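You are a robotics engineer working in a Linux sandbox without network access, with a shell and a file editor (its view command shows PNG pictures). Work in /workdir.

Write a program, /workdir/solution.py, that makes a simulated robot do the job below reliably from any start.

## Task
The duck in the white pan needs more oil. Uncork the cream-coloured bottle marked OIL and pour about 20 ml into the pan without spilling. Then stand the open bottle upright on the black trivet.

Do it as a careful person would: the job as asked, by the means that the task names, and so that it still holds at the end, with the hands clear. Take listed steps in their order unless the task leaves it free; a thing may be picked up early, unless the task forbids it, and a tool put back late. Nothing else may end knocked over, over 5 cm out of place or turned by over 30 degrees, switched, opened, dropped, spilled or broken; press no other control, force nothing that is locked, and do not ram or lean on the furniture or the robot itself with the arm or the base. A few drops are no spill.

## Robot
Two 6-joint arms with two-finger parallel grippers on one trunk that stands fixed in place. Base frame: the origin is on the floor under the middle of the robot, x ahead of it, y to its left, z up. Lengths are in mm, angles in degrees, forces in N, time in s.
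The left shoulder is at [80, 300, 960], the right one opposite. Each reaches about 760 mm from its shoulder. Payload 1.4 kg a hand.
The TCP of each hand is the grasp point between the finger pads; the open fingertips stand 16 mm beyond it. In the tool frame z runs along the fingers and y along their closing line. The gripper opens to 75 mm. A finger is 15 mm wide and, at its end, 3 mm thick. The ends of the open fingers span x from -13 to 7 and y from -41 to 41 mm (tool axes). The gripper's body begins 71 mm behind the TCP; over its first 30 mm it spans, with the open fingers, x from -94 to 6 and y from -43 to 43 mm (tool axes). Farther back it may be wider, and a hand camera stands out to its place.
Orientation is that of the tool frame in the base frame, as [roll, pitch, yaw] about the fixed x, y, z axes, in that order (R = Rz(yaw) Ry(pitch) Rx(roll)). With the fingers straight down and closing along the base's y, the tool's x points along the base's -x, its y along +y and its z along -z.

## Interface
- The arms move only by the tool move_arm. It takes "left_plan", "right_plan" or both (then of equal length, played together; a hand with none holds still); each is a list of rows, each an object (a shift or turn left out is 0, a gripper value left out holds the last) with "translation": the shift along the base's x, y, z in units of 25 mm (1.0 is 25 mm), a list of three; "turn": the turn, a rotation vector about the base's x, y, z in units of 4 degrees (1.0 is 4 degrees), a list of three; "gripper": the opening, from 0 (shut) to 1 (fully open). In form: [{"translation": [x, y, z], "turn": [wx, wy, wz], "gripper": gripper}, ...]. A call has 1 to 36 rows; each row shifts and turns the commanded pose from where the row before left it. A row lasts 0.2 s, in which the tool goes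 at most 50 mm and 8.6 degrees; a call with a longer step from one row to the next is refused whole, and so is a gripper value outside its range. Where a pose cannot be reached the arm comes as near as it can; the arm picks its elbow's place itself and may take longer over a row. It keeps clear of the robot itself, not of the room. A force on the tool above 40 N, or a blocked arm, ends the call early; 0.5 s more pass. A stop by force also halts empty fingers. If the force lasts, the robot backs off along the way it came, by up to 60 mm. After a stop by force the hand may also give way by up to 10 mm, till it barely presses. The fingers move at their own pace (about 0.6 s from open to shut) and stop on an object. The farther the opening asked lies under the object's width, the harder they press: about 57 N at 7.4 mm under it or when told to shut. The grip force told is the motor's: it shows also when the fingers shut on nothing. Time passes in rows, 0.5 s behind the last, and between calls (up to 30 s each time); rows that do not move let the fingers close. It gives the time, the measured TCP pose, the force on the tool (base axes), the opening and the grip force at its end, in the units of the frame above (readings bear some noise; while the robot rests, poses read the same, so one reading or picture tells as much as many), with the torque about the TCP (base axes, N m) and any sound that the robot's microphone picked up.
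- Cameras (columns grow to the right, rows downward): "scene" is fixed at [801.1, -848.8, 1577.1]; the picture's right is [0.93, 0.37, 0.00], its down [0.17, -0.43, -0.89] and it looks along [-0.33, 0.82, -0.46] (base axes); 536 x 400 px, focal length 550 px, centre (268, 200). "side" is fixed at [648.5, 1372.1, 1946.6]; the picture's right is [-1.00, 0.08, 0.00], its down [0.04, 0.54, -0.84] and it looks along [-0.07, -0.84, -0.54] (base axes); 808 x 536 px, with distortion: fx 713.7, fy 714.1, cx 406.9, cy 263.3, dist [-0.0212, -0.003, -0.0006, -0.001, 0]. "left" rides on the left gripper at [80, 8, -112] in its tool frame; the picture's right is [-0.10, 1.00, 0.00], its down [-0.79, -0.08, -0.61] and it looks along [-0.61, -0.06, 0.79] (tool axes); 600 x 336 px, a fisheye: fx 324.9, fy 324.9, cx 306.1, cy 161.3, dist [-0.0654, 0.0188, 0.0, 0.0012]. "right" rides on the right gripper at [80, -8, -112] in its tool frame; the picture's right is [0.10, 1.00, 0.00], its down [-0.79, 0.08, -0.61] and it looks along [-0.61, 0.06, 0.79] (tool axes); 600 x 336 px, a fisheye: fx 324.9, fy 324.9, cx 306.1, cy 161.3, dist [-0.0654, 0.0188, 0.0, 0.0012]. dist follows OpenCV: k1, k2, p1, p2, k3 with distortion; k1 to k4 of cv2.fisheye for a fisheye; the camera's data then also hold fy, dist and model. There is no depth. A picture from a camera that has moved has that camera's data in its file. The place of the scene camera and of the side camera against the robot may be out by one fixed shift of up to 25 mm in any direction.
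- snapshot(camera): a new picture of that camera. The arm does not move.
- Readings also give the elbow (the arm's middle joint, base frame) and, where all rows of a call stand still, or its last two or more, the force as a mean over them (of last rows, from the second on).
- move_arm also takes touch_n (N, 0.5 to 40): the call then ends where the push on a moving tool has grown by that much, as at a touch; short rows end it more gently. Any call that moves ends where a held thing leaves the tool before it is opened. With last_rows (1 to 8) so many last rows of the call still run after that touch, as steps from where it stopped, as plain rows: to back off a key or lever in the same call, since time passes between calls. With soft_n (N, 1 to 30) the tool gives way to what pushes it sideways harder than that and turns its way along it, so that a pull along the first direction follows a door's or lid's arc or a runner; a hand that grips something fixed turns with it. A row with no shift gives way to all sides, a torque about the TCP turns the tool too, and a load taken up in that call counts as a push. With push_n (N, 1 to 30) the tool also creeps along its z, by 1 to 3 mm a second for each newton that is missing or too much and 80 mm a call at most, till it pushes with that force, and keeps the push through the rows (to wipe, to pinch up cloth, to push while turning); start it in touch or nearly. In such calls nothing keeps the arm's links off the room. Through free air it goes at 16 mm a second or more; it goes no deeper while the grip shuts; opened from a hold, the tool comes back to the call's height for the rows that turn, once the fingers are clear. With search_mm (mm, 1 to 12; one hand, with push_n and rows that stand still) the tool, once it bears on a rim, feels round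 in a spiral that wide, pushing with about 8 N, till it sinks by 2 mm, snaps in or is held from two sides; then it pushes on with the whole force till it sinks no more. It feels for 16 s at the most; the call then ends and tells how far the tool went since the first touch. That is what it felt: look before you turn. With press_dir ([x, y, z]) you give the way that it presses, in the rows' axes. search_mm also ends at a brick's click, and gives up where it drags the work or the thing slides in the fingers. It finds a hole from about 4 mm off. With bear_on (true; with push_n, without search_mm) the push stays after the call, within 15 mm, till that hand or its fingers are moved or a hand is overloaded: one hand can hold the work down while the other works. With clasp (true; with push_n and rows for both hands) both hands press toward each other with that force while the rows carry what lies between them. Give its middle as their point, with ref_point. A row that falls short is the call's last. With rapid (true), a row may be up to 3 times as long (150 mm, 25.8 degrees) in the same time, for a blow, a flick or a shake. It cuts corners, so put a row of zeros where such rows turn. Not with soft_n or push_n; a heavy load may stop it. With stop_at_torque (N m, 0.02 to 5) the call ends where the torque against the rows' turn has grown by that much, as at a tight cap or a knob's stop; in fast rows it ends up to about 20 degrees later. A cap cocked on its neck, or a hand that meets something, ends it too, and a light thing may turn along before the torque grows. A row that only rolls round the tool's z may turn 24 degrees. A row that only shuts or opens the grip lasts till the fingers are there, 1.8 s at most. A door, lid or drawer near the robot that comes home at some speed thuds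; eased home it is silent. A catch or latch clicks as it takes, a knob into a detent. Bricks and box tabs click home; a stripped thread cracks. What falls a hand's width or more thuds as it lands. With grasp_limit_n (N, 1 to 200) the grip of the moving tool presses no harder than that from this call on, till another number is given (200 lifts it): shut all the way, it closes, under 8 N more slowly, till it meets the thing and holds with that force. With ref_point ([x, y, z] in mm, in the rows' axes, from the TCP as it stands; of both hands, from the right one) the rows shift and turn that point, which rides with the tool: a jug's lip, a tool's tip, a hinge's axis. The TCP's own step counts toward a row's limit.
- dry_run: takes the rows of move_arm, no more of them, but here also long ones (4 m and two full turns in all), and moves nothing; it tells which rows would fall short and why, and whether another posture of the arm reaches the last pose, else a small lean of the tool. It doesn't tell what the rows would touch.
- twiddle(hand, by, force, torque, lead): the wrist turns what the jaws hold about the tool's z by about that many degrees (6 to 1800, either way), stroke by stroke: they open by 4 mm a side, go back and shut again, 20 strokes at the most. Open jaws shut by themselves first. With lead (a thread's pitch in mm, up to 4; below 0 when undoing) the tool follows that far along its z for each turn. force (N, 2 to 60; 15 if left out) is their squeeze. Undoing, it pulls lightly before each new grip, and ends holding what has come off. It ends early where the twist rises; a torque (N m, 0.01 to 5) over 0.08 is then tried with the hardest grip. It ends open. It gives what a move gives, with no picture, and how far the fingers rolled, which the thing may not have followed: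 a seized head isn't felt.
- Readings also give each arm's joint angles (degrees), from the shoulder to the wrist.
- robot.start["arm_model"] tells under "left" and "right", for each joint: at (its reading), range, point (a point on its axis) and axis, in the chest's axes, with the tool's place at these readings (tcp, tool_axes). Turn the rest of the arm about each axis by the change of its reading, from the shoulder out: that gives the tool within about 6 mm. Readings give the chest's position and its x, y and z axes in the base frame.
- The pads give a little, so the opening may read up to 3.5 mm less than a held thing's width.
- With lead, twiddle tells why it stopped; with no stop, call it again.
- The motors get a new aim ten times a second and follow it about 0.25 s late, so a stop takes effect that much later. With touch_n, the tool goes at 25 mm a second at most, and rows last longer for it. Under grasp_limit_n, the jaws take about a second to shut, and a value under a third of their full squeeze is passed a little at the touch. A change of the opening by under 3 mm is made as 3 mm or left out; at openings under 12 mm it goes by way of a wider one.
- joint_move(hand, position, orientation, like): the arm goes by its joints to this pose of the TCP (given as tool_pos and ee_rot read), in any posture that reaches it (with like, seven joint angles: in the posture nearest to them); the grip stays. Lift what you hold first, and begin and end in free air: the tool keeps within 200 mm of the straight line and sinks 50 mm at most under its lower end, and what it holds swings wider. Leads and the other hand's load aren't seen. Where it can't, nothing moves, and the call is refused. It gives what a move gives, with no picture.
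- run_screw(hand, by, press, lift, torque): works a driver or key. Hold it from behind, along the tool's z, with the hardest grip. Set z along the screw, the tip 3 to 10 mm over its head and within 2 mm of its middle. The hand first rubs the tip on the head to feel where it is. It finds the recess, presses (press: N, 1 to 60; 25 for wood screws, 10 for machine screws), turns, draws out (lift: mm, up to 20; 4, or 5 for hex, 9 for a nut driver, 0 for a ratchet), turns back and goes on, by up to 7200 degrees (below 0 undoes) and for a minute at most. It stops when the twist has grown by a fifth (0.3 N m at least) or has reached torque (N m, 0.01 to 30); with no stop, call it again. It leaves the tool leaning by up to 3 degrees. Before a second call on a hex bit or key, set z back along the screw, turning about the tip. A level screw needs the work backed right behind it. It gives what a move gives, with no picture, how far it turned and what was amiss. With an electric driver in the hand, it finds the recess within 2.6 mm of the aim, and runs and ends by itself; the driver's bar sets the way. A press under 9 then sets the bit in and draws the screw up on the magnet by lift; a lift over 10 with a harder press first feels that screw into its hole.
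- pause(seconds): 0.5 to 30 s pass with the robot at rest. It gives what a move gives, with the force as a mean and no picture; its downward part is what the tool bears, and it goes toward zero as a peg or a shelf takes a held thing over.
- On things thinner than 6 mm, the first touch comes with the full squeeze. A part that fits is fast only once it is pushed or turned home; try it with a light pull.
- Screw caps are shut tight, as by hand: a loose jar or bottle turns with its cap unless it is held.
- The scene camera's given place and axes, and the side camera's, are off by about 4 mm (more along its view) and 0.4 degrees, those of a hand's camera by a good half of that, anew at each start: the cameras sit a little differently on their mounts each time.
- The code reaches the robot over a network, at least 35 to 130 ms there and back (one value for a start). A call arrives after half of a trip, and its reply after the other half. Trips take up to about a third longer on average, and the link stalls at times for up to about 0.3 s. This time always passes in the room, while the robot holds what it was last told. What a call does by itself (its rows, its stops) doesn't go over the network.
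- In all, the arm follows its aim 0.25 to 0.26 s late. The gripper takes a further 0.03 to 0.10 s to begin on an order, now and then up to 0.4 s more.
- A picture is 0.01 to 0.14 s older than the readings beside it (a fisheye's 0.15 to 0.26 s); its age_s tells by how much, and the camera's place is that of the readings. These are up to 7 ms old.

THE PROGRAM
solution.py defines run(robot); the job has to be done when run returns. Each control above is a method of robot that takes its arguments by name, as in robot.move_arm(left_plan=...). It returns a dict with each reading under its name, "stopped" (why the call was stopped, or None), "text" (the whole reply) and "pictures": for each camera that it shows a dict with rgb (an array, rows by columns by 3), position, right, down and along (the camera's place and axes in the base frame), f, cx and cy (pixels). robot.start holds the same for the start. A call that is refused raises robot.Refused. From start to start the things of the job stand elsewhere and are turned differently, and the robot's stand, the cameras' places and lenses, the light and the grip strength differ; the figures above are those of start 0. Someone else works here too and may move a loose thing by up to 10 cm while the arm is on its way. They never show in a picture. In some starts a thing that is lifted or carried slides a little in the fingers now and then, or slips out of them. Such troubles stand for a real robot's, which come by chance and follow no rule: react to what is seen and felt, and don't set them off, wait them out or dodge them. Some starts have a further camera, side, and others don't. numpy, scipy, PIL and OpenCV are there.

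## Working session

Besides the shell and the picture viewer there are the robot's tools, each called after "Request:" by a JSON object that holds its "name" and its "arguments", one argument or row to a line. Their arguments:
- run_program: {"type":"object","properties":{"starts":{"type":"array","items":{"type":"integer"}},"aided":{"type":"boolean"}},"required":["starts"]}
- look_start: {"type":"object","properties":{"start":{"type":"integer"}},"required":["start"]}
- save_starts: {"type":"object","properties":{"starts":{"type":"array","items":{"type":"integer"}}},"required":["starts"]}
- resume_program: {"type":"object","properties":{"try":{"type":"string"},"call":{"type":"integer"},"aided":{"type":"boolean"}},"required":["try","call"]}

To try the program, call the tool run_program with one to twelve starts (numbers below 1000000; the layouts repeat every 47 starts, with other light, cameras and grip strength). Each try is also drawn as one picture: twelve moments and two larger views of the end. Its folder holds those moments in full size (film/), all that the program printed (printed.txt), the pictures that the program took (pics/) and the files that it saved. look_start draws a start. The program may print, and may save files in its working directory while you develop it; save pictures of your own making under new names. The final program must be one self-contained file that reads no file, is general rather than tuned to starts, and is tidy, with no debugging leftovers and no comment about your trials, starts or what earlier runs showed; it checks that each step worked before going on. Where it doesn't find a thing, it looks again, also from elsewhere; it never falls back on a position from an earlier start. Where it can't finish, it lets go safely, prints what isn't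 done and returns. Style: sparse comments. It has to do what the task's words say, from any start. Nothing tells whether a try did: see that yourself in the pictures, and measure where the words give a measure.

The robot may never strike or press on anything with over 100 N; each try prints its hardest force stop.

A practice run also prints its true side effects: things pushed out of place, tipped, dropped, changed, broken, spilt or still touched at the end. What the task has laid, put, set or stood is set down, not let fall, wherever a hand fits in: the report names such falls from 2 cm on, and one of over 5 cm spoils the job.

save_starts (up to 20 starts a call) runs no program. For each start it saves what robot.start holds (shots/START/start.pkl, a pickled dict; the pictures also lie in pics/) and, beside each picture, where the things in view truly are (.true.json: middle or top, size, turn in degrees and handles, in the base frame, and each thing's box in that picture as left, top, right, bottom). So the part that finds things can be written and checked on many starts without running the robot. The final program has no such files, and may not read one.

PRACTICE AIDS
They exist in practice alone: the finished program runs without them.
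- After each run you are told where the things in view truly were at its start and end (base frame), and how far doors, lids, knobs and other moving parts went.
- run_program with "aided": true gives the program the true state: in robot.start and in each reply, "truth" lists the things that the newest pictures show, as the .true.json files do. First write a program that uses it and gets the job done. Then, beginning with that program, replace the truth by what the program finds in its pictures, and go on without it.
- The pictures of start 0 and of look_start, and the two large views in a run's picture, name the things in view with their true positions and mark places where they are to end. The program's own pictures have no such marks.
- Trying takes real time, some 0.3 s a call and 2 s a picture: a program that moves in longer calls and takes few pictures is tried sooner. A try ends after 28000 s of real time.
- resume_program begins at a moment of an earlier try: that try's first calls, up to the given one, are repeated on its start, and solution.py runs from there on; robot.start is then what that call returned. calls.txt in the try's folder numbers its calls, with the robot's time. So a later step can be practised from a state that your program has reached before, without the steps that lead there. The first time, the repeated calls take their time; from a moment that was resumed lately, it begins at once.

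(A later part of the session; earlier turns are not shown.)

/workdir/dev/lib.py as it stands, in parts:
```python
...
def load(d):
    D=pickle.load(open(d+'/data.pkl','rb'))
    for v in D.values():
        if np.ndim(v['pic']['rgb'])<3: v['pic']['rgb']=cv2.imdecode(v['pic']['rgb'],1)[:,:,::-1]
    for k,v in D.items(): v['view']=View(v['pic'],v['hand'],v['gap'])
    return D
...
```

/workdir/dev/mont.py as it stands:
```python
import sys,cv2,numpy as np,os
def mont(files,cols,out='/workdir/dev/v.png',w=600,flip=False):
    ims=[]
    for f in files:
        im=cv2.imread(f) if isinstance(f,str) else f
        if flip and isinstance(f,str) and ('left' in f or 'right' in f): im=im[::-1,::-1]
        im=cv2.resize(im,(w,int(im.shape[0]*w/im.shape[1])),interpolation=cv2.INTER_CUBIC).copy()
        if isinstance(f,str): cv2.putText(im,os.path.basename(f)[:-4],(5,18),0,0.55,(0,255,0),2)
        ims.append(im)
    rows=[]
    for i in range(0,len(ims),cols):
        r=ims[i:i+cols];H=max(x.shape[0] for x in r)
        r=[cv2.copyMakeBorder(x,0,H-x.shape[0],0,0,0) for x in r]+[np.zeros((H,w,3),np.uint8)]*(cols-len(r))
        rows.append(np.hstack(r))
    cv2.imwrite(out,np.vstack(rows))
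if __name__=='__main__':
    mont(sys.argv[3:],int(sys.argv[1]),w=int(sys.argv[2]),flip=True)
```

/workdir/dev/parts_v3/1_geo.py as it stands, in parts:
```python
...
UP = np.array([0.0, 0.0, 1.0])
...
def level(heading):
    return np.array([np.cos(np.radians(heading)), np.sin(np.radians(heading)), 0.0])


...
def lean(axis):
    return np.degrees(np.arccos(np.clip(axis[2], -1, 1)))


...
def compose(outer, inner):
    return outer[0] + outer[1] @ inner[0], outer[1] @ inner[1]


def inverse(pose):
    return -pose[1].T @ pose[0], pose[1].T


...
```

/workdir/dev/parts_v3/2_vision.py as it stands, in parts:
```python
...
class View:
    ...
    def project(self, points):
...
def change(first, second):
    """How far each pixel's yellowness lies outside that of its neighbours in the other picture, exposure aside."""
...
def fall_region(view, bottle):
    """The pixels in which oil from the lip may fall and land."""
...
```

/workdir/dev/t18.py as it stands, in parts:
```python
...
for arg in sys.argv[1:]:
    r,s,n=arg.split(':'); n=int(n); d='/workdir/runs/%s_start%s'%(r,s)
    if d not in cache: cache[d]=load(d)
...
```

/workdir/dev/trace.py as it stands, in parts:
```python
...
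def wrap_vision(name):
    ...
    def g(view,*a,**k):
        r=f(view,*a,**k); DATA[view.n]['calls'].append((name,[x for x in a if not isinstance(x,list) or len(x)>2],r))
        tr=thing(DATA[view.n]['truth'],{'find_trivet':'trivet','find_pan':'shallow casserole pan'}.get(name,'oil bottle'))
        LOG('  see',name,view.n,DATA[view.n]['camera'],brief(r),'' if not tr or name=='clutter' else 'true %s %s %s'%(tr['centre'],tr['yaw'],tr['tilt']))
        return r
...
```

View /workdir/dev/v.png

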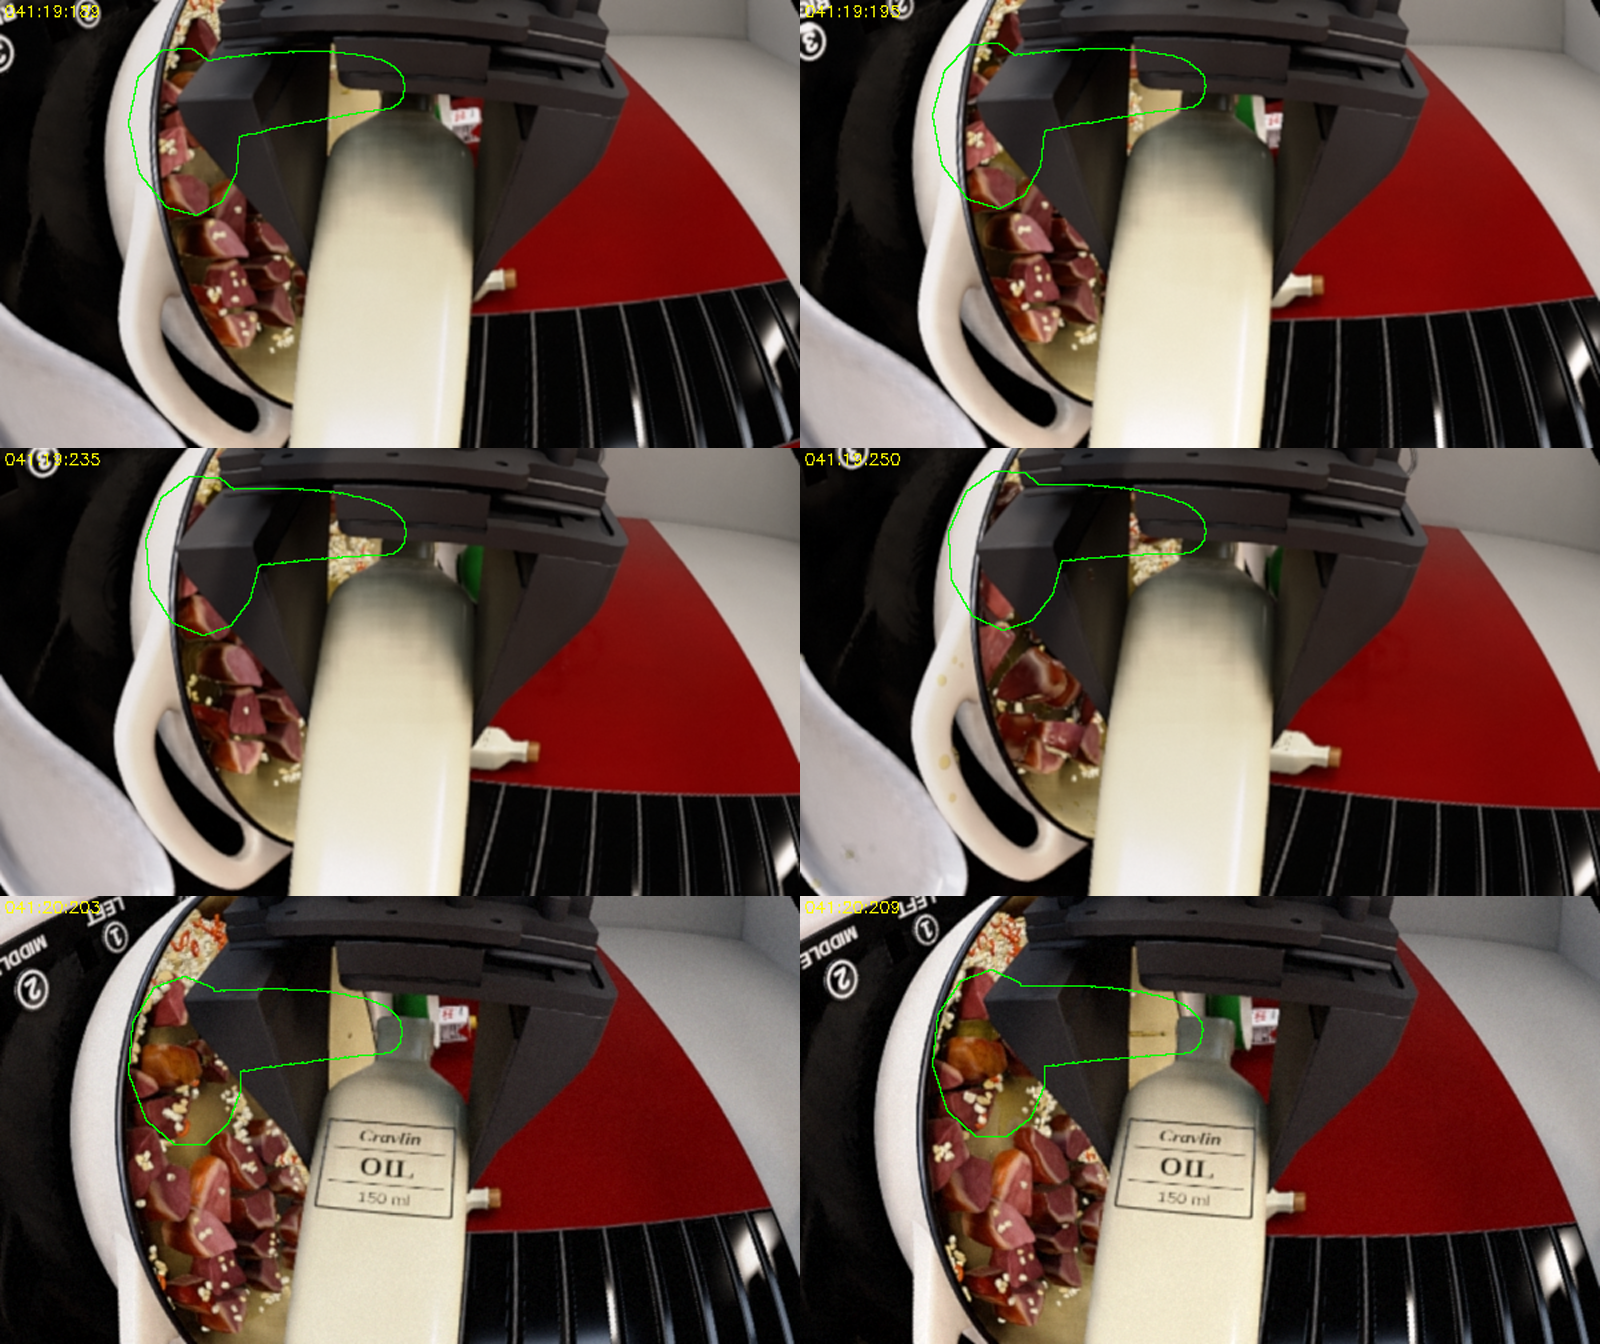

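```bash
cd /workdir/dev && cat > t19.py <<'EOF'
from lib import *
ims=[]; cache={}
for arg in sys.argv[1:]:
    r,s,n,m=arg.split(':'); n=int(n); m=int(m); d='/workdir/runs/%s_start%s'%(r,s)
    if d not in cache: cache[d]=load(d)
    a,b=cache[d][n]['view'],cache[d][m]['view']; c=change(a.rgb,b.rgb)
    for im in (b.rgb[:,:,::-1].copy(),np.dstack([np.clip(c*12,0,255)]*3)):
        im=im[::-1,::-1][:,60:340].astype(np.uint8).copy(); cv2.putText(im,arg,(3,12),0,.4,(0,255,255)); ims.append(im)
mont(ims,6,w=300)
EOF
python t19.py 041:20:202:203 041:20:203:204 041:20:204:205 041:20:207:208 041:20:208:209 041:20:210:211 041:19:239:240 041:19:242:243 041:19:244:245; cp v.png v1.png; python mont.py 2 800 ../runs/041_start20/film/10_228s.png ../runs/041_start20/film/11_271s.png
```

```text
(no output)
```

View /workdir/dev/v1.png

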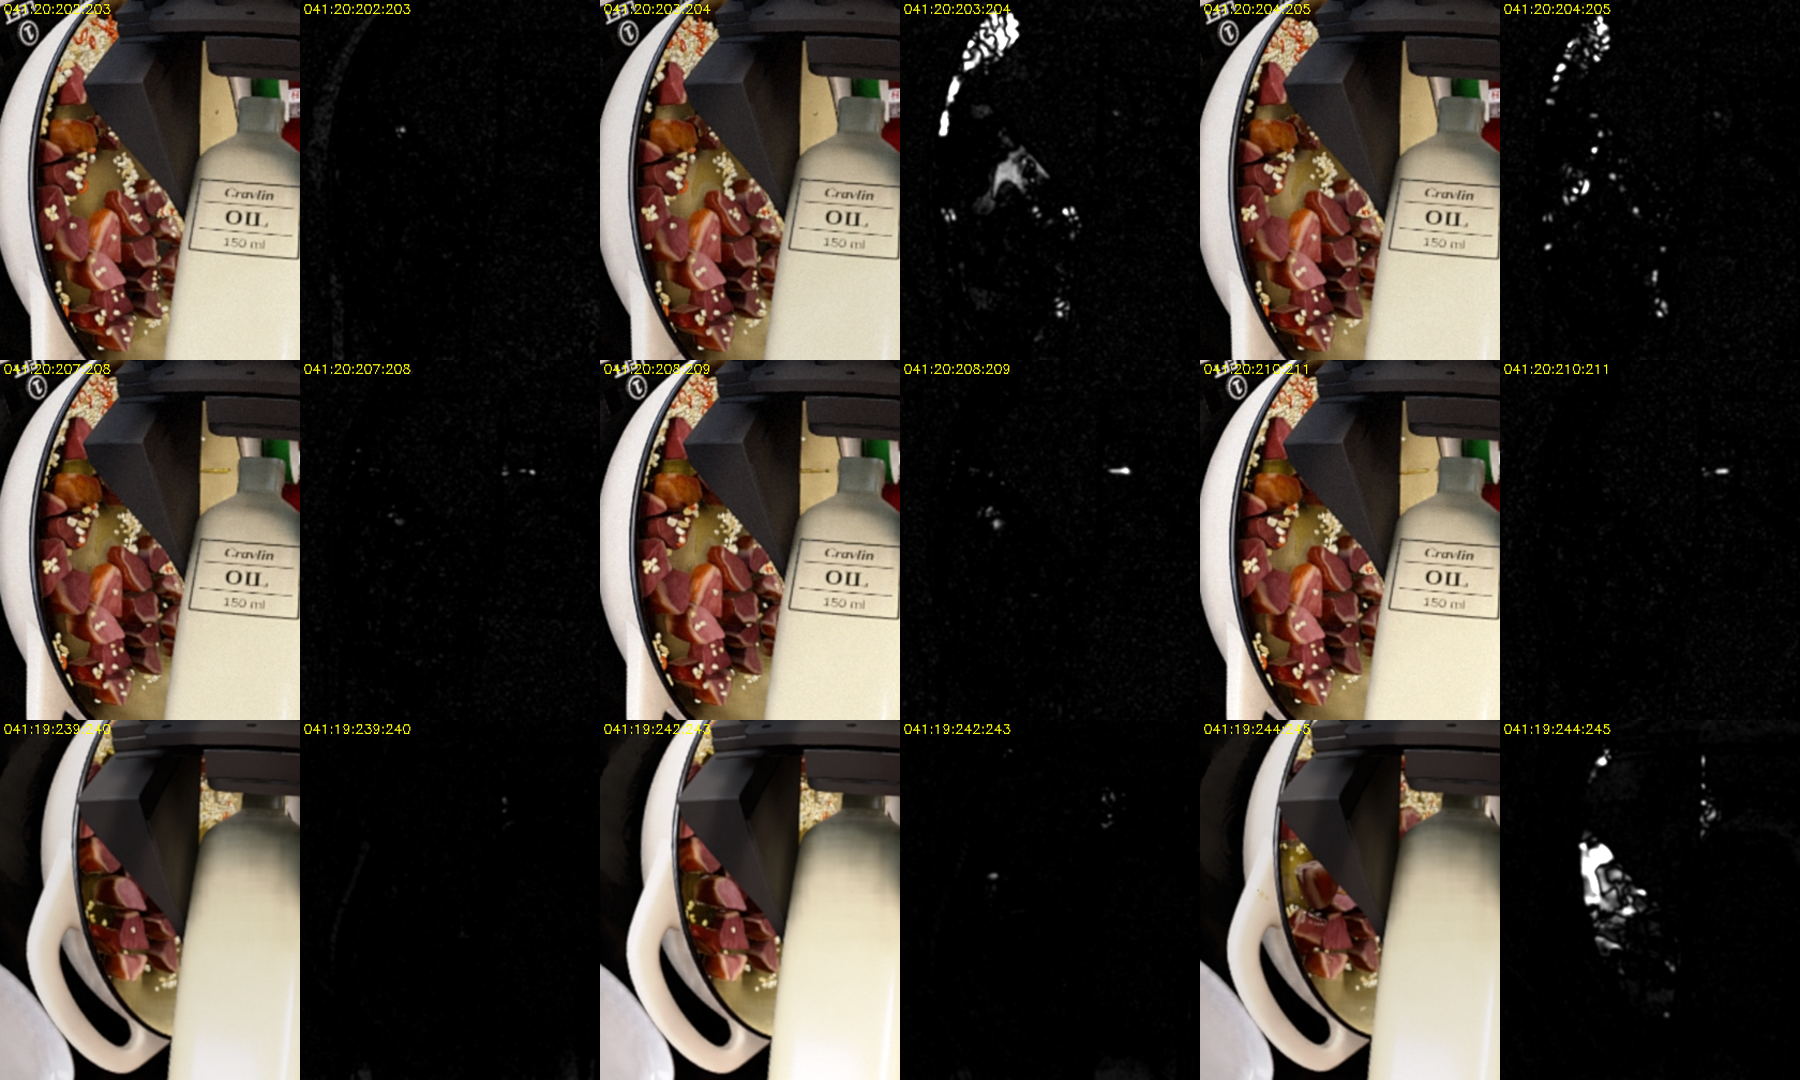

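View /workdir/dev/v.png

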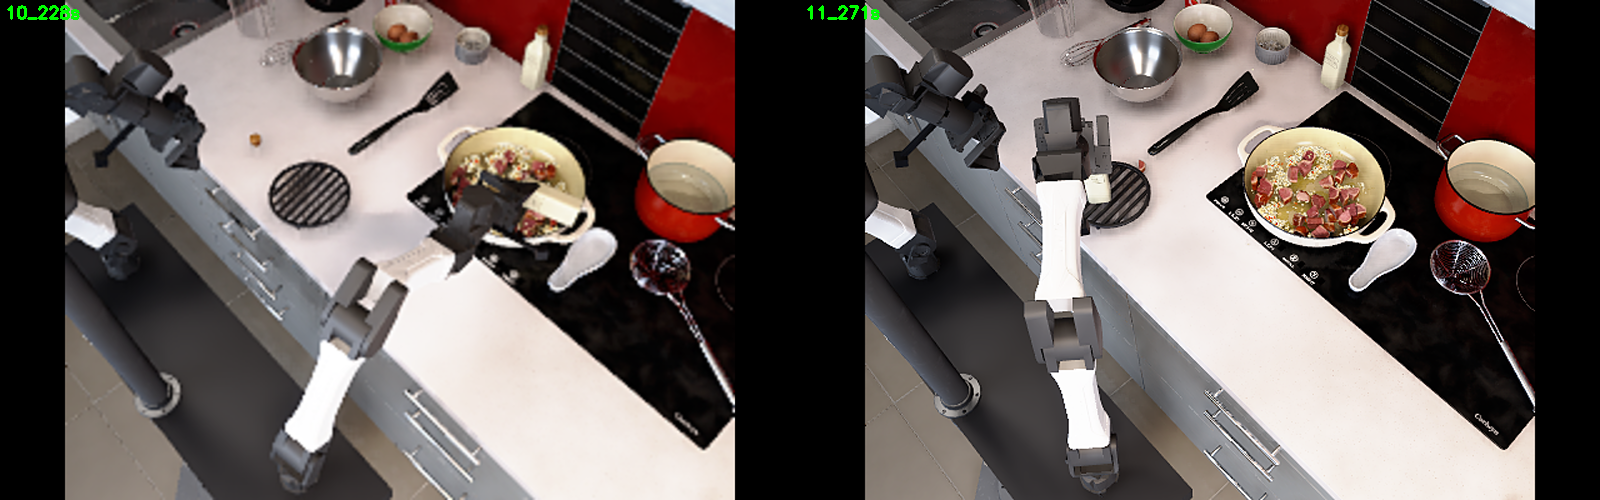

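```bash
cd /workdir/dev && cat > t20.py <<'EOF'
from lib import *
for d in sum([sorted(glob.glob('/workdir/runs/'+p)) for p in sys.argv[2:]],[]):
    D=load(d); firsts=sorted(set(v['first'] for v in D.values() if 'first' in v))
    if not firsts: continue
    pan=[c[2][1] for v in D.values() for c in v['calls'] if c[0]=='find_pan' and c[2][0]>0.7][-1]
    v=D[firsts[-1]]; held=compose(inverse(v['hand']),v['bottle']); lip=held[0]+152*held[1][:,2]
    print(os.path.basename(d),'lip',lip,'ratio %.2f'%((80-lip[0])/(lip[2]+112)),'n',len(firsts))
    rows=[]
    for f in firsts:
        vs=[D[f+i]['view'] for i in range(5) if D.get(f+i,{}).get('first')==f]; b=D[f]['bottle']
        reg=fall_region(vs[0],b)
        m=np.zeros(reg.shape,np.uint8); ring=np.array([pan*[1,1,0]+(930+b[0][2]-1015)*UP*0+935*UP+125*level(a) for a in range(0,360,10)])
        cv2.fillPoly(m,[np.round(vs[0].project(ring)).astype(np.int32)],1); m=m>0
        C=[change(a.rgb,c.rgb) for a,c in zip(vs,vs[1:])]; L=change(vs[1].rgb,vs[-1].rgb)
        rows.append(('%.1f'%lean(b[1][:,2]),[int(c[reg].max()) for c in C],[int(c[m].max()) for c in C],int(L[reg].max()),int(L[m].max())))
    n=int(sys.argv[1])
    print('   quiet max',np.max([r[1] for r in rows[:-n]],0),np.max([r[2] for r in rows[:-n]],0),'med',np.median([r[1] for r in rows[:-n]]),np.median([r[2] for r in rows[:-n]]), 'long max',np.max([r[3:] for r in rows[:-n]],0))
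    for r in rows[-n:]: print('     ',*r)
EOF
python t20.py 6 034_start7 '036_start1[58]' 036_start21 '041_start1[05]' 041_start20; python t20.py 17 041_start19
```

```text
034_start7 lip [-55.3  -0.3  -4.4] ratio 1.26 n 25
   quiet max [36  2  2  2] [54  4  6  6] med 1.0 1.0 long max [3 5]
      88.4 [0, 0, 1, 0] [1, 1, 1, 0] 1 2
      89.0 [1, 1, 0, 0] [1, 3, 2, 0] 2 2
      89.5 [1, 0, 0, 0] [1, 3, 2, 1] 0 3
      90.1 [0, 0, 0, 1] [1, 2, 2, 1] 1 2
      90.6 [4, 17, 10, 60] [6, 42, 60, 60] 58 63
      93.4 [13, 38, 39, 22] [11, 5, 7, 5] 17 12
036_start15 lip [-60.1  -0.1  -7.7] ratio 1.34 n 32
   quiet max [10  3 11  4] [23  4 16  6] med 2.0 2.0 long max [11 18]
      86.3 [7, 11, 4, 3] [9, 11, 4, 4] 18 18
      86.4 [5, 8, 2, 2] [2, 9, 2, 2] 9 10
      87.0 [5, 4, 8, 7] [5, 3, 8, 7] 5 5
      87.6 [16, 19, 3, 3] [4, 5, 2, 3] 18 13
      88.1 [22, 21, 9, 27] [12, 12, 4, 8] 27 13
      90.2 [24, 20, 20, 17] [6, 9, 5, 5] 18 19
036_start18 lip [-65.5   0.5  -6.2] ratio 1.38 n 32
   quiet max [7 6 6 7] [17  6  6  7] med 1.0 3.0 long max [7 8]
      86.1 [0, 0, 1, 2] [5, 4, 5, 4] 2 4
      86.4 [1, 0, 0, 0] [5, 4, 1, 1] 0 4
      87.0 [0, 1, 0, 1] [4, 6, 2, 4] 1 4
      87.0 [0, 1, 1, 1] [4, 4, 4, 2] 1 2
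      87.6 [13, 13, 3, 5] [26, 13, 3, 3] 13 13
      90.9 [20, 30, 16, 23] [16, 30, 16, 23] 35 35
036_start21 lip [-65.8  -1.1 -10.6] ratio 1.44 n 36
   quiet max [ 6 10  7  2] [12 10 12  3] med 1.0 2.0 long max [10 14]
      88.0 [1, 1, 1, 1] [1, 3, 1, 2] 1 3
      88.4 [1, 2, 1, 1] [3, 1, 2, 3] 2 2
      89.2 [2, 1, 1, 2] [3, 2, 2, 2] 1 2
      89.5 [1, 1, 1, 1] [1, 2, 2, 2] 2 3
      90.1 [4, 4, 46, 29] [4, 4, 47, 44] 49 49
      92.8 [24, 14, 28, 24] [24, 14, 28, 24] 33 33
041_start10 lip [-67.6  -0.2  -2.5] ratio 1.35 n 47
   quiet max [20  9  9 12] [28  7  7  5] med 2.0 2.0 long max [7 7]
      92.9 [14, 6, 6, 9] [14, 6, 6, 7] 9 9
      93.1 [8, 7, 8, 12] [8, 5, 8, 12] 9 9
      93.9 [16, 8, 3, 2] [16, 8, 7, 2] 8 8
      94.0 [4, 11, 11, 6] [4, 11, 11, 4] 8 8
      94.8 [9, 15, 15, 6] [8, 15, 15, 6] 9 9
      96.2 [22, 23, 15, 7] [15, 16, 13, 2] 13 13
041_start15 lip [-56.   -0.1  -9.1] ratio 1.32 n 33
   quiet max [15  3  3  3] [35  4  6  6] med 2.0 3.0 long max [4 9]
      84.8 [6, 3, 2, 2] [12, 3, 2, 2] 3 3
      85.1 [2, 4, 3, 2] [2, 6, 3, 2] 2 6
      85.7 [3, 3, 1, 2] [4, 3, 3, 2] 4 5
      85.9 [1, 2, 2, 3] [2, 2, 3, 3] 2 2
      86.5 [53, 28, 3, 16] [73, 24, 4, 16] 18 27
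      89.4 [12, 10, 11, 14] [16, 10, 11, 12] 16 20
041_start20 lip [-56.8  -0.7  -2. ] ratio 1.24 n 34
   quiet max [7 4 4 3] [11  7  4  6] med 1.0 2.0 long max [ 6 10]
      89.1 [1, 1, 2, 1] [2, 3, 2, 3] 2 3
      89.6 [7, 2, 2, 1] [12, 2, 2, 4] 2 3
      90.3 [1, 1, 2, 1] [1, 1, 2, 2] 1 2
      90.4 [5, 6, 6, 1] [5, 6, 6, 2] 11 11
      91.0 [12, 57, 38, 15] [12, 69, 38, 15] 63 74
      93.5 [14, 30, 12, 19] [14, 30, 12, 19] 20 20
041_start19 lip [-75.   -1.1 -11.3] ratio 1.54 n 45
   quiet max [5 3 2 4] [5 5 6 9] med 0.0 1.0 long max [6 9]
      86.2 [0, 0, 0, 0] [1, 3, 1, 1] 0 4
      86.6 [1, 0, 1, 1] [0, 0, 1, 0] 0 1
      87.3 [3, 6, 7, 8] [2, 1, 1, 8] 8 8
      87.7 [8, 8, 2, 1] [6, 3, 3, 1] 8 6
      88.1 [19, 3, 13, 11] [6, 3, 13, 11] 8 8
      90.5 [16, 6, 1, 3] [3, 6, 1, 3] 16 16
      91.2 [18, 2, 4, 12] [2, 3, 3, 2] 8 1
      91.6 [4, 2, 6, 5] [4, 2, 5, 3] 1 6
      92.1 [1, 1, 2, 6] [2, 1, 3, 6] 10 10
      92.6 [1, 2, 22, 13] [2, 3, 22, 13] 8 8
      93.1 [16, 0, 1, 2] [16, 1, 3, 2] 1 4
      93.6 [0, 1, 0, 1] [0, 1, 2, 1] 2 2
      94.1 [18, 12, 7, 7] [18, 5, 1, 4] 12 3
      97.4 [4, 4, 4, 8] [5, 4, 4, 8] 8 8
      97.6 [5, 1, 2, 7] [5, 1, 2, 9] 8 10
      98.5 [54, 44, 60, 42] [54, 44, 60, 42] 55 55
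      99.4 [48, 78, 90, 44] [48, 78, 90, 66] 39 52
```

```bash
cd /workdir/dev && grep -A200 "> dose" ../runs/041_start10/log.txt | grep -v "right 2/0" | sed -n '1,/< dose/p' | cut -c1-130 | tail -32; cat > t21.py <<'EOF'
from lib import *
ims=[]; cache={}
for arg in sys.argv[1:]:
    r,s,n=arg.split(':'); d='/workdir/runs/%s_start%s'%(r,s)
    if d not in cache: cache[d]=load(d)
    D=cache[d]; firsts=sorted(set(v['first'] for v in D.values() if 'first' in v)); f=firsts[int(n)]
    for i in range(1,5):
        v=D[f+i]['view']; im=v.rgb[:,:,::-1][::-1,::-1][55:155,200:330].astype(np.uint8).copy(); im=cv2.resize(im,None,fx=3.5,fy=3.5,interpolation=cv2.INTER_CUBIC)
        cv2.putText(im,'%s %d'%(arg,f+i),(3,14),0,.5,(0,255,255)); ims.append(im)
mont(ims,4,w=455)
EOF
python t21.py 041:10:-6 041:10:-3 041:10:-1 041:15:-1 036:15:-2
```

```text
 177.3   flicker 115 t  tilt 81.9 [2, 1, 2, 2] true [761.0, -171.0, 1009.0] 79 read [ 750.4 -166.6 1040.5]
 179.2   flicker 120 t  tilt 82.3 [1, 2, 2, 2] true [761.0, -171.0, 1009.0] 80 read [ 750.4 -166.4 1041.1]
 181.3   flicker 125 t  tilt 82.7 [1, 2, 1, 1] true [761.0, -171.0, 1010.0] 80 read [ 750.2 -166.4 1041.1]
 183.3   flicker 130 t  tilt 83.3 [2, 2, 2, 1] true [761.0, -170.0, 1008.0] 81 read [ 750.9 -166.  1040. ]
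 185.2   flicker 135 t  tilt 83.5 [2, 2, 2, 2] true [761.0, -170.0, 1008.0] 81 read [ 750.9 -166.6 1040. ]
 187.2   flicker 140 t  tilt 84.1 [1, 2, 2, 2] true [761.0, -170.0, 1007.0] 81 read [ 750.9 -166.1 1038.6]
 189.1   flicker 145 t  tilt 84.7 [2, 2, 2, 2] true [761.0, -170.0, 1007.0] 82 read [ 751.  -166.4 1038.8]
 191.1   flicker 150 t  tilt 85.3 [4, 3, 2, 2] true [761.0, -170.0, 1007.0] 82 read [ 751.1 -166.5 1038.3]
 193.1   flicker 155 t  tilt 85.7 [7, 1, 1, 2] true [761.0, -169.0, 1006.0] 83 read [ 750.8 -166.5 1038.1]
 195.3   flicker 160 t  tilt 86.1 [2, 2, 2, 2] true [761.0, -170.0, 1004.0] 83 read [ 750.6 -166.6 1036. ]
 197.3   flicker 165 t  tilt 86.4 [2, 2, 2, 2] true [761.0, -170.0, 1004.0] 83 read [ 750.7 -166.3 1036.3]
 199.3   flicker 170 t  tilt 86.9 [1, 1, 2, 1] true [761.0, -170.0, 1005.0] 84 read [ 750.8 -166.4 1036.3]
 201.2   flicker 175 t  tilt 87.3 [1, 1, 2, 1] true [761.0, -168.0, 1004.0] 84 read [ 751.  -165.9 1036. ]
 203.1   flicker 180 t  tilt 87.8 [1, 2, 2, 2] true [761.0, -168.0, 1005.0] 85 read [ 750.9 -165.3 1036.4]
 205.1   flicker 185 t  tilt 88.1 [2, 2, 1, 2] true [761.0, -168.0, 1005.0] 85 read [ 751.  -165.5 1036.9]
 207.1   flicker 190 t  tilt 88.7 [2, 2, 2, 2] true [762.0, -168.0, 1005.0] 86 read [ 751.2 -165.3 1036.7]
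 209.0   flicker 195 t  tilt 89.0 [1, 1, 1, 2] true [762.0, -168.0, 1005.0] 86 read [ 751.2 -165.2 1036.9]
 211.0   flicker 200 t  tilt 89.7 [1, 2, 2, 2] true [762.0, -168.0, 1005.0] 87 read [ 751.4 -165.  1036.8]
 213.0   flicker 205 t  tilt 90.0 [1, 3, 2, 3] true [762.0, -168.0, 1005.0] 87 read [ 751.5 -165.6 1037. ]
 214.9   flicker 210 t  tilt 90.6 [5, 9, 5, 12] true [762.0, -168.0, 1004.0] 87 read [ 751.3 -165.6 1035.9]
 216.9   flicker 215 t  tilt 90.9 [2, 2, 3, 3] true [762.0, -167.0, 1004.0] 88 read [ 751.7 -165.3 1036.2]
 218.9   flicker 220 t  tilt 91.2 [3, 4, 2, 3] true [762.0, -167.0, 1004.0] 88 read [ 751.8 -165.2 1036.4]
 220.9   flicker 225 t  tilt 92.2 [4, 5, 9, 10] true [763.0, -167.0, 1004.0] 89 read [ 752.2 -164.7 1036. ]
 223.0   flicker 230 t  tilt 92.5 [4, 2, 6, 7] true [762.0, -167.0, 1000.0] 89 read [ 751.4 -165.  1032.3]
 225.0   flicker 235 t  tilt 92.9 [14, 6, 6, 9] true [762.0, -167.0, 1000.0] 89 read [ 751.5 -164.8 1031.9]
 226.9   flicker 240 t  tilt 93.1 [8, 7, 8, 12] true [762.0, -167.0, 1000.0] 90 read [ 751.4 -164.6 1032. ]
 228.9   flicker 245 t  tilt 93.9 [16, 8, 3, 2] true [762.0, -167.0, 1001.0] 90 read [ 751.8 -164.4 1032.7]
 231.0   flicker 250 t  tilt 94.0 [4, 11, 11, 6] true [762.0, -167.0, 1001.0] 90 read [ 751.9 -164.8 1032.8]
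 232.8   flicker 255 t  tilt 94.8 [9, 15, 15, 6] true [763.0, -167.0, 1001.0] 91 read [ 752.  -164.3 1033.6]
 234.8      right 2/1 [ 740.4 -159.4 1035.2] head 14 pitch 16.8 gap 42.6 F [7.0, 3.4, -1.7] q [ 16.  47.  66.  -6.  92. -98.] 
 234.8   flicker 260 t  tilt 96.2 [22, 23, 15, 7] true [763.0, -166.0, 1002.0] 92 read [ 752.6 -163.7 1034.2]
 242.3 < dose None
```

View /workdir/dev/v.png

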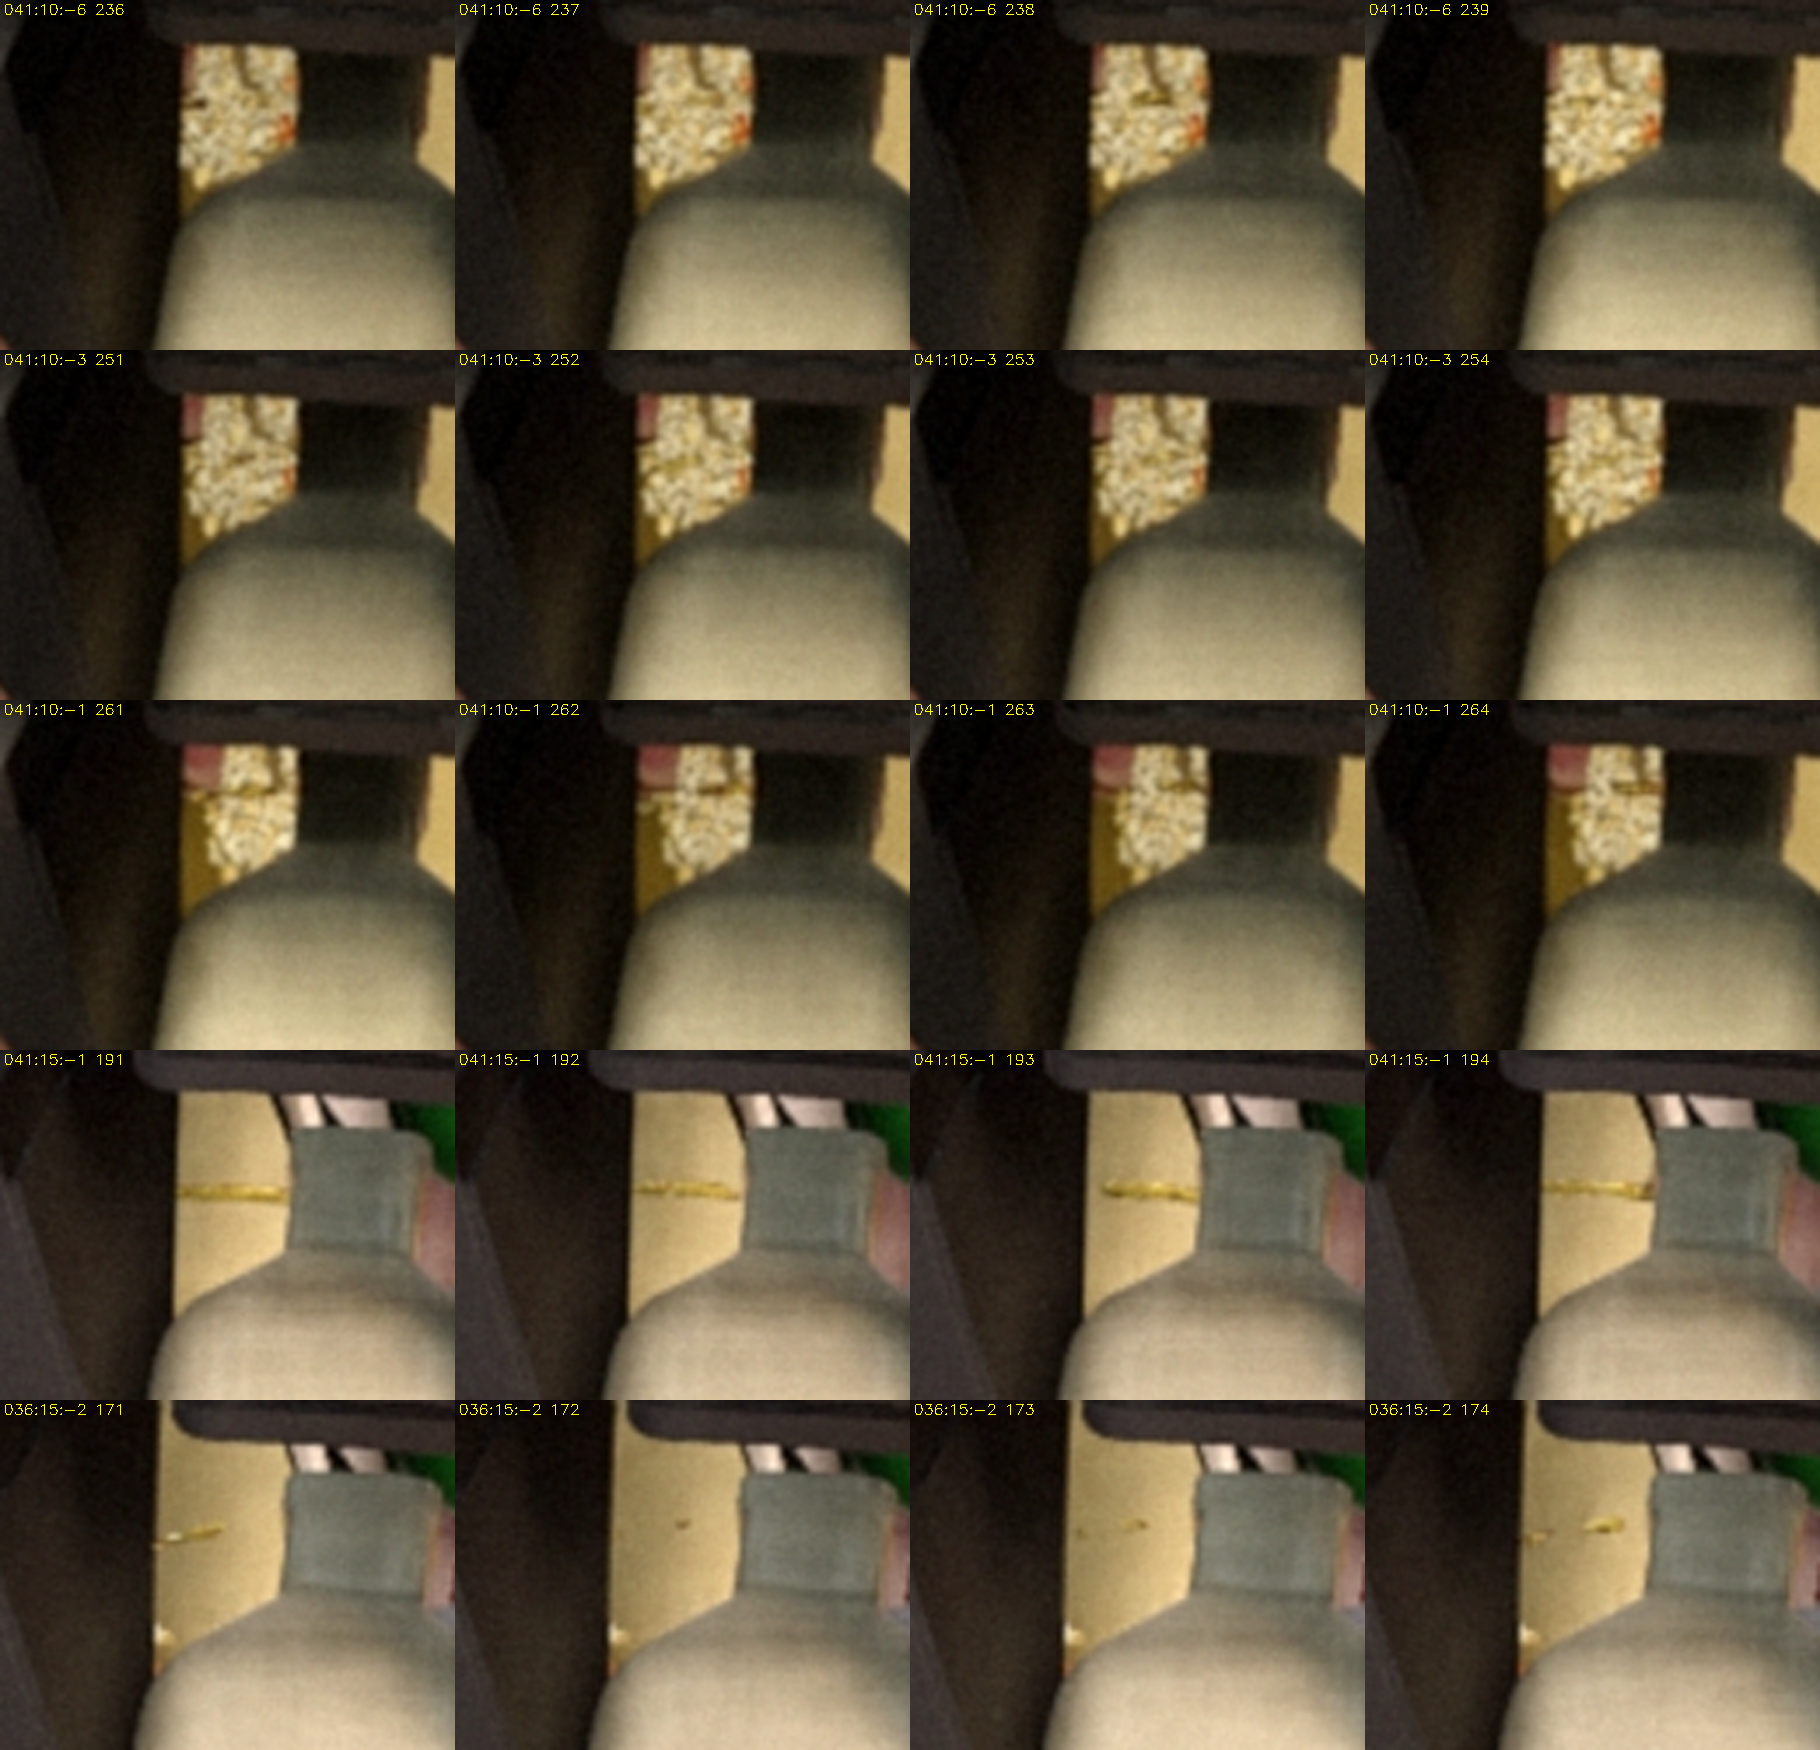

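```bash
cd /workdir/dev && cat > mkw.py <<'EOF'
from lib import *
os.makedirs('watch',exist_ok=True)
for d in sum([sorted(glob.glob('/workdir/runs/'+p)) for p in sys.argv[1:]],[]):
    D=load(d); firsts=sorted(set(v['first'] for v in D.values() if 'first' in v))
    if not firsts: continue
    W=[]
    for f in firsts:
        I=[f+i for i in range(40) if D.get(f+i,{}).get('first')==f]
        W.append(dict(n=f,pics=[dict(D[i]['pic'],rgb=np.asarray(D[i]['pic']['rgb']).astype(np.uint8)) for i in I],hand=D[f]['hand'],gap=D[f]['gap'],bottle=D[f]['bottle']))
    pickle.dump(W,open('watch/%s.pkl'%os.path.basename(d).replace('start','s'),'wb'))
EOF
df -h /workdir | tail -1; python mkw.py '033*' '034*' '035*' '036*' '041*'; du -sh watch; ls watch
cat > t22.py <<'EOF'
from lib import *
for f in sorted(glob.glob('watch/*.pkl')):
    W=pickle.load(open(f,'rb')); R=[];S=[];E=[]
    for w in W[2:12]:
        P=[p['rgb'].astype(np.float32) for p in w['pics']]
        s=[]
        for a,b in zip(P,P[1:]):
            ga,gb=[cv2.GaussianBlur(x.mean(2),(0,0),1) for x in (a,b)]
            gb*=ga.mean()/gb.mean()
            gv,gu=np.gradient(ga); m=(np.hypot(gu,gv)>8)&((np.arange(600)<130)|(np.arange(600)>460))
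            d=np.linalg.lstsq(np.c_[gu[m],gv[m]],(gb-ga)[m],rcond=None)[0]; s.append(np.hypot(*d))
        S.append(s)
        a,b=P[-2:]; E.append(b.mean()/a.mean()-1); r=(b*a.mean()/b.mean()-a); g=np.hypot(*np.gradient(cv2.GaussianBlur(a.mean(2),(0,0),1.5))); m=(g<1)&(a.mean(2)>120)&(a.max(2)<235)
        R.append(r[m]); 
    R=np.vstack(R); C=np.cov(R.T)
    print(f[6:-4],'shift med',np.round(np.median(S,0),2).tolist(),'max',np.round(np.max(S,0),2).tolist(),'sd',np.sqrt(np.diag(C)),'corr %.2f'%(C[0,2]/np.sqrt(C[0,0]*C[2,2])),'expo %.3f'%np.abs(E).max())
EOF
python t22.py
```

```text
/dev/vda        252G  5.4G   76G   7% /
1.4G	watch
033_s1.pkl
033_s13.pkl
033_s14.pkl
033_s3.pkl
033_s8.pkl
034_s15.pkl
034_s7.pkl
035_s15.pkl
035_s16.pkl
035_s17.pkl
036_s10.pkl
036_s15.pkl
036_s18.pkl
036_s21.pkl
041_s10.pkl
041_s15.pkl
041_s19.pkl
041_s20.pkl
033_s1 shift med [0.019999999552965164, 0.019999999552965164, 0.03999999910593033, 0.019999999552965164] max [0.05000000074505806, 0.11999999731779099, 0.12999999523162842, 0.10999999940395355] sd [1.5 1.5 1.5] corr 0.85 expo 0.087
033_s13 shift med [0.019999999552965164, 0.019999999552965164, 0.019999999552965164, 0.019999999552965164] max [0.03999999910593033, 0.029999999329447746, 0.03999999910593033, 0.03999999910593033] sd [1.8 1.8 1.8] corr 0.77 expo 0.109
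033_s14 shift med [0.019999999552965164, 0.019999999552965164, 0.009999999776482582, 0.019999999552965164] max [0.4000000059604645, 0.029999999329447746, 0.029999999329447746, 0.03999999910593033] sd [3.5 3.5 3.5] corr 0.80 expo 0.131
033_s3 shift med [0.019999999552965164, 0.029999999329447746, 0.029999999329447746, 0.029999999329447746] max [0.47999998927116394, 0.03999999910593033, 0.03999999910593033, 0.05000000074505806] sd [2.4 2.4 2.4] corr 0.79 expo 0.085
033_s8 shift med [0.019999999552965164, 0.019999999552965164, 0.029999999329447746, 0.029999999329447746] max [0.05999999865889549, 0.07000000029802322, 0.05000000074505806, 0.07999999821186066] sd [1.5 1.6 1.4] corr 0.69 expo 0.138
034_s15 shift med [0.029999999329447746, 0.019999999552965164, 0.029999999329447746, 0.029999999329447746] max [0.03999999910593033, 0.03999999910593033, 0.03999999910593033, 0.03999999910593033] sd [3.3 3.3 3.3] corr 0.80 expo 0.119
034_s7 shift med [0.05000000074505806, 0.019999999552965164, 0.019999999552965164, 0.009999999776482582] max [0.20999999344348907, 0.019999999552965164, 0.019999999552965164, 0.029999999329447746] sd [1.6 1.5 1.5] corr 0.77 expo 0.133
035_s15 shift med [0.029999999329447746, 0.03999999910593033, 0.029999999329447746, 0.029999999329447746] max [0.25, 0.15000000596046448, 0.05000000074505806, 0.05000000074505806] sd [3.2 3.2 3.2] corr 0.78 expo 0.117
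035_s16 shift med [0.019999999552965164, 0.019999999552965164, 0.009999999776482582, 0.009999999776482582] max [0.07000000029802322, 0.05999999865889549, 0.029999999329447746, 0.07999999821186066] sd [2.3 2.2 2.2] corr 0.71 expo 0.128
035_s17 shift med [0.019999999552965164, 0.019999999552965164, 0.019999999552965164, 0.019999999552965164] max [1.0700000524520874, 0.019999999552965164, 0.03999999910593033, 0.03999999910593033] sd [1.2 1.2 1.2] corr 0.74 expo 0.145
036_s10 shift med [0.009999999776482582, 0.009999999776482582, 0.009999999776482582, 0.009999999776482582] max [1.5199999809265137, 0.019999999552965164, 0.019999999552965164, 0.019999999552965164] sd [3.4 3.3 3.2] corr 0.78 expo 0.187
036_s15 shift med [0.019999999552965164, 0.009999999776482582, 0.009999999776482582, 0.019999999552965164] max [0.3199999928474426, 0.029999999329447746, 0.019999999552965164, 0.029999999329447746] sd [3.4 3.3 3.3] corr 0.78 expo 0.126
036_s18 shift med [0.019999999552965164, 0.019999999552965164, 0.019999999552965164, 0.019999999552965164] max [0.10000000149011612, 0.07000000029802322, 0.029999999329447746, 0.05000000074505806] sd [1.3 1.3 1.3] corr 0.75 expo 0.094
036_s21 shift med [0.009999999776482582, 0.019999999552965164, 0.009999999776482582, 0.019999999552965164] max [0.28999999165534973, 1.149999976158142, 0.36000001430511475, 0.019999999552965164] sd [2.6 2.7 2.7] corr 0.78 expo 0.089
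041_s10 shift med [0.019999999552965164, 0.009999999776482582, 0.019999999552965164, 0.019999999552965164] max [0.1899999976158142, 0.05000000074505806, 0.03999999910593033, 0.03999999910593033] sd [3.2 3.2 3.2] corr 0.80 expo 0.069
041_s15 shift med [0.019999999552965164, 0.019999999552965164, 0.019999999552965164, 0.019999999552965164] max [0.7099999785423279, 0.029999999329447746, 0.03999999910593033, 0.029999999329447746] sd [3.5 3.5 3.4] corr 0.83 expo 0.135
041_s19 shift med [0.009999999776482582, 0.009999999776482582, 0.009999999776482582, 0.009999999776482582] max [0.019999999552965164, 0.019999999552965164, 0.019999999552965164, 0.019999999552965164] sd [1.2 1.1 1.1] corr 0.73 expo 0.111
041_s20 shift med [0.019999999552965164, 0.019999999552965164, 0.019999999552965164, 0.019999999552965164] max [0.09000000357627869, 0.10000000149011612, 0.029999999329447746, 0.029999999329447746] sd [3.1 2.9 2.9] corr 0.78 expo 0.140
```

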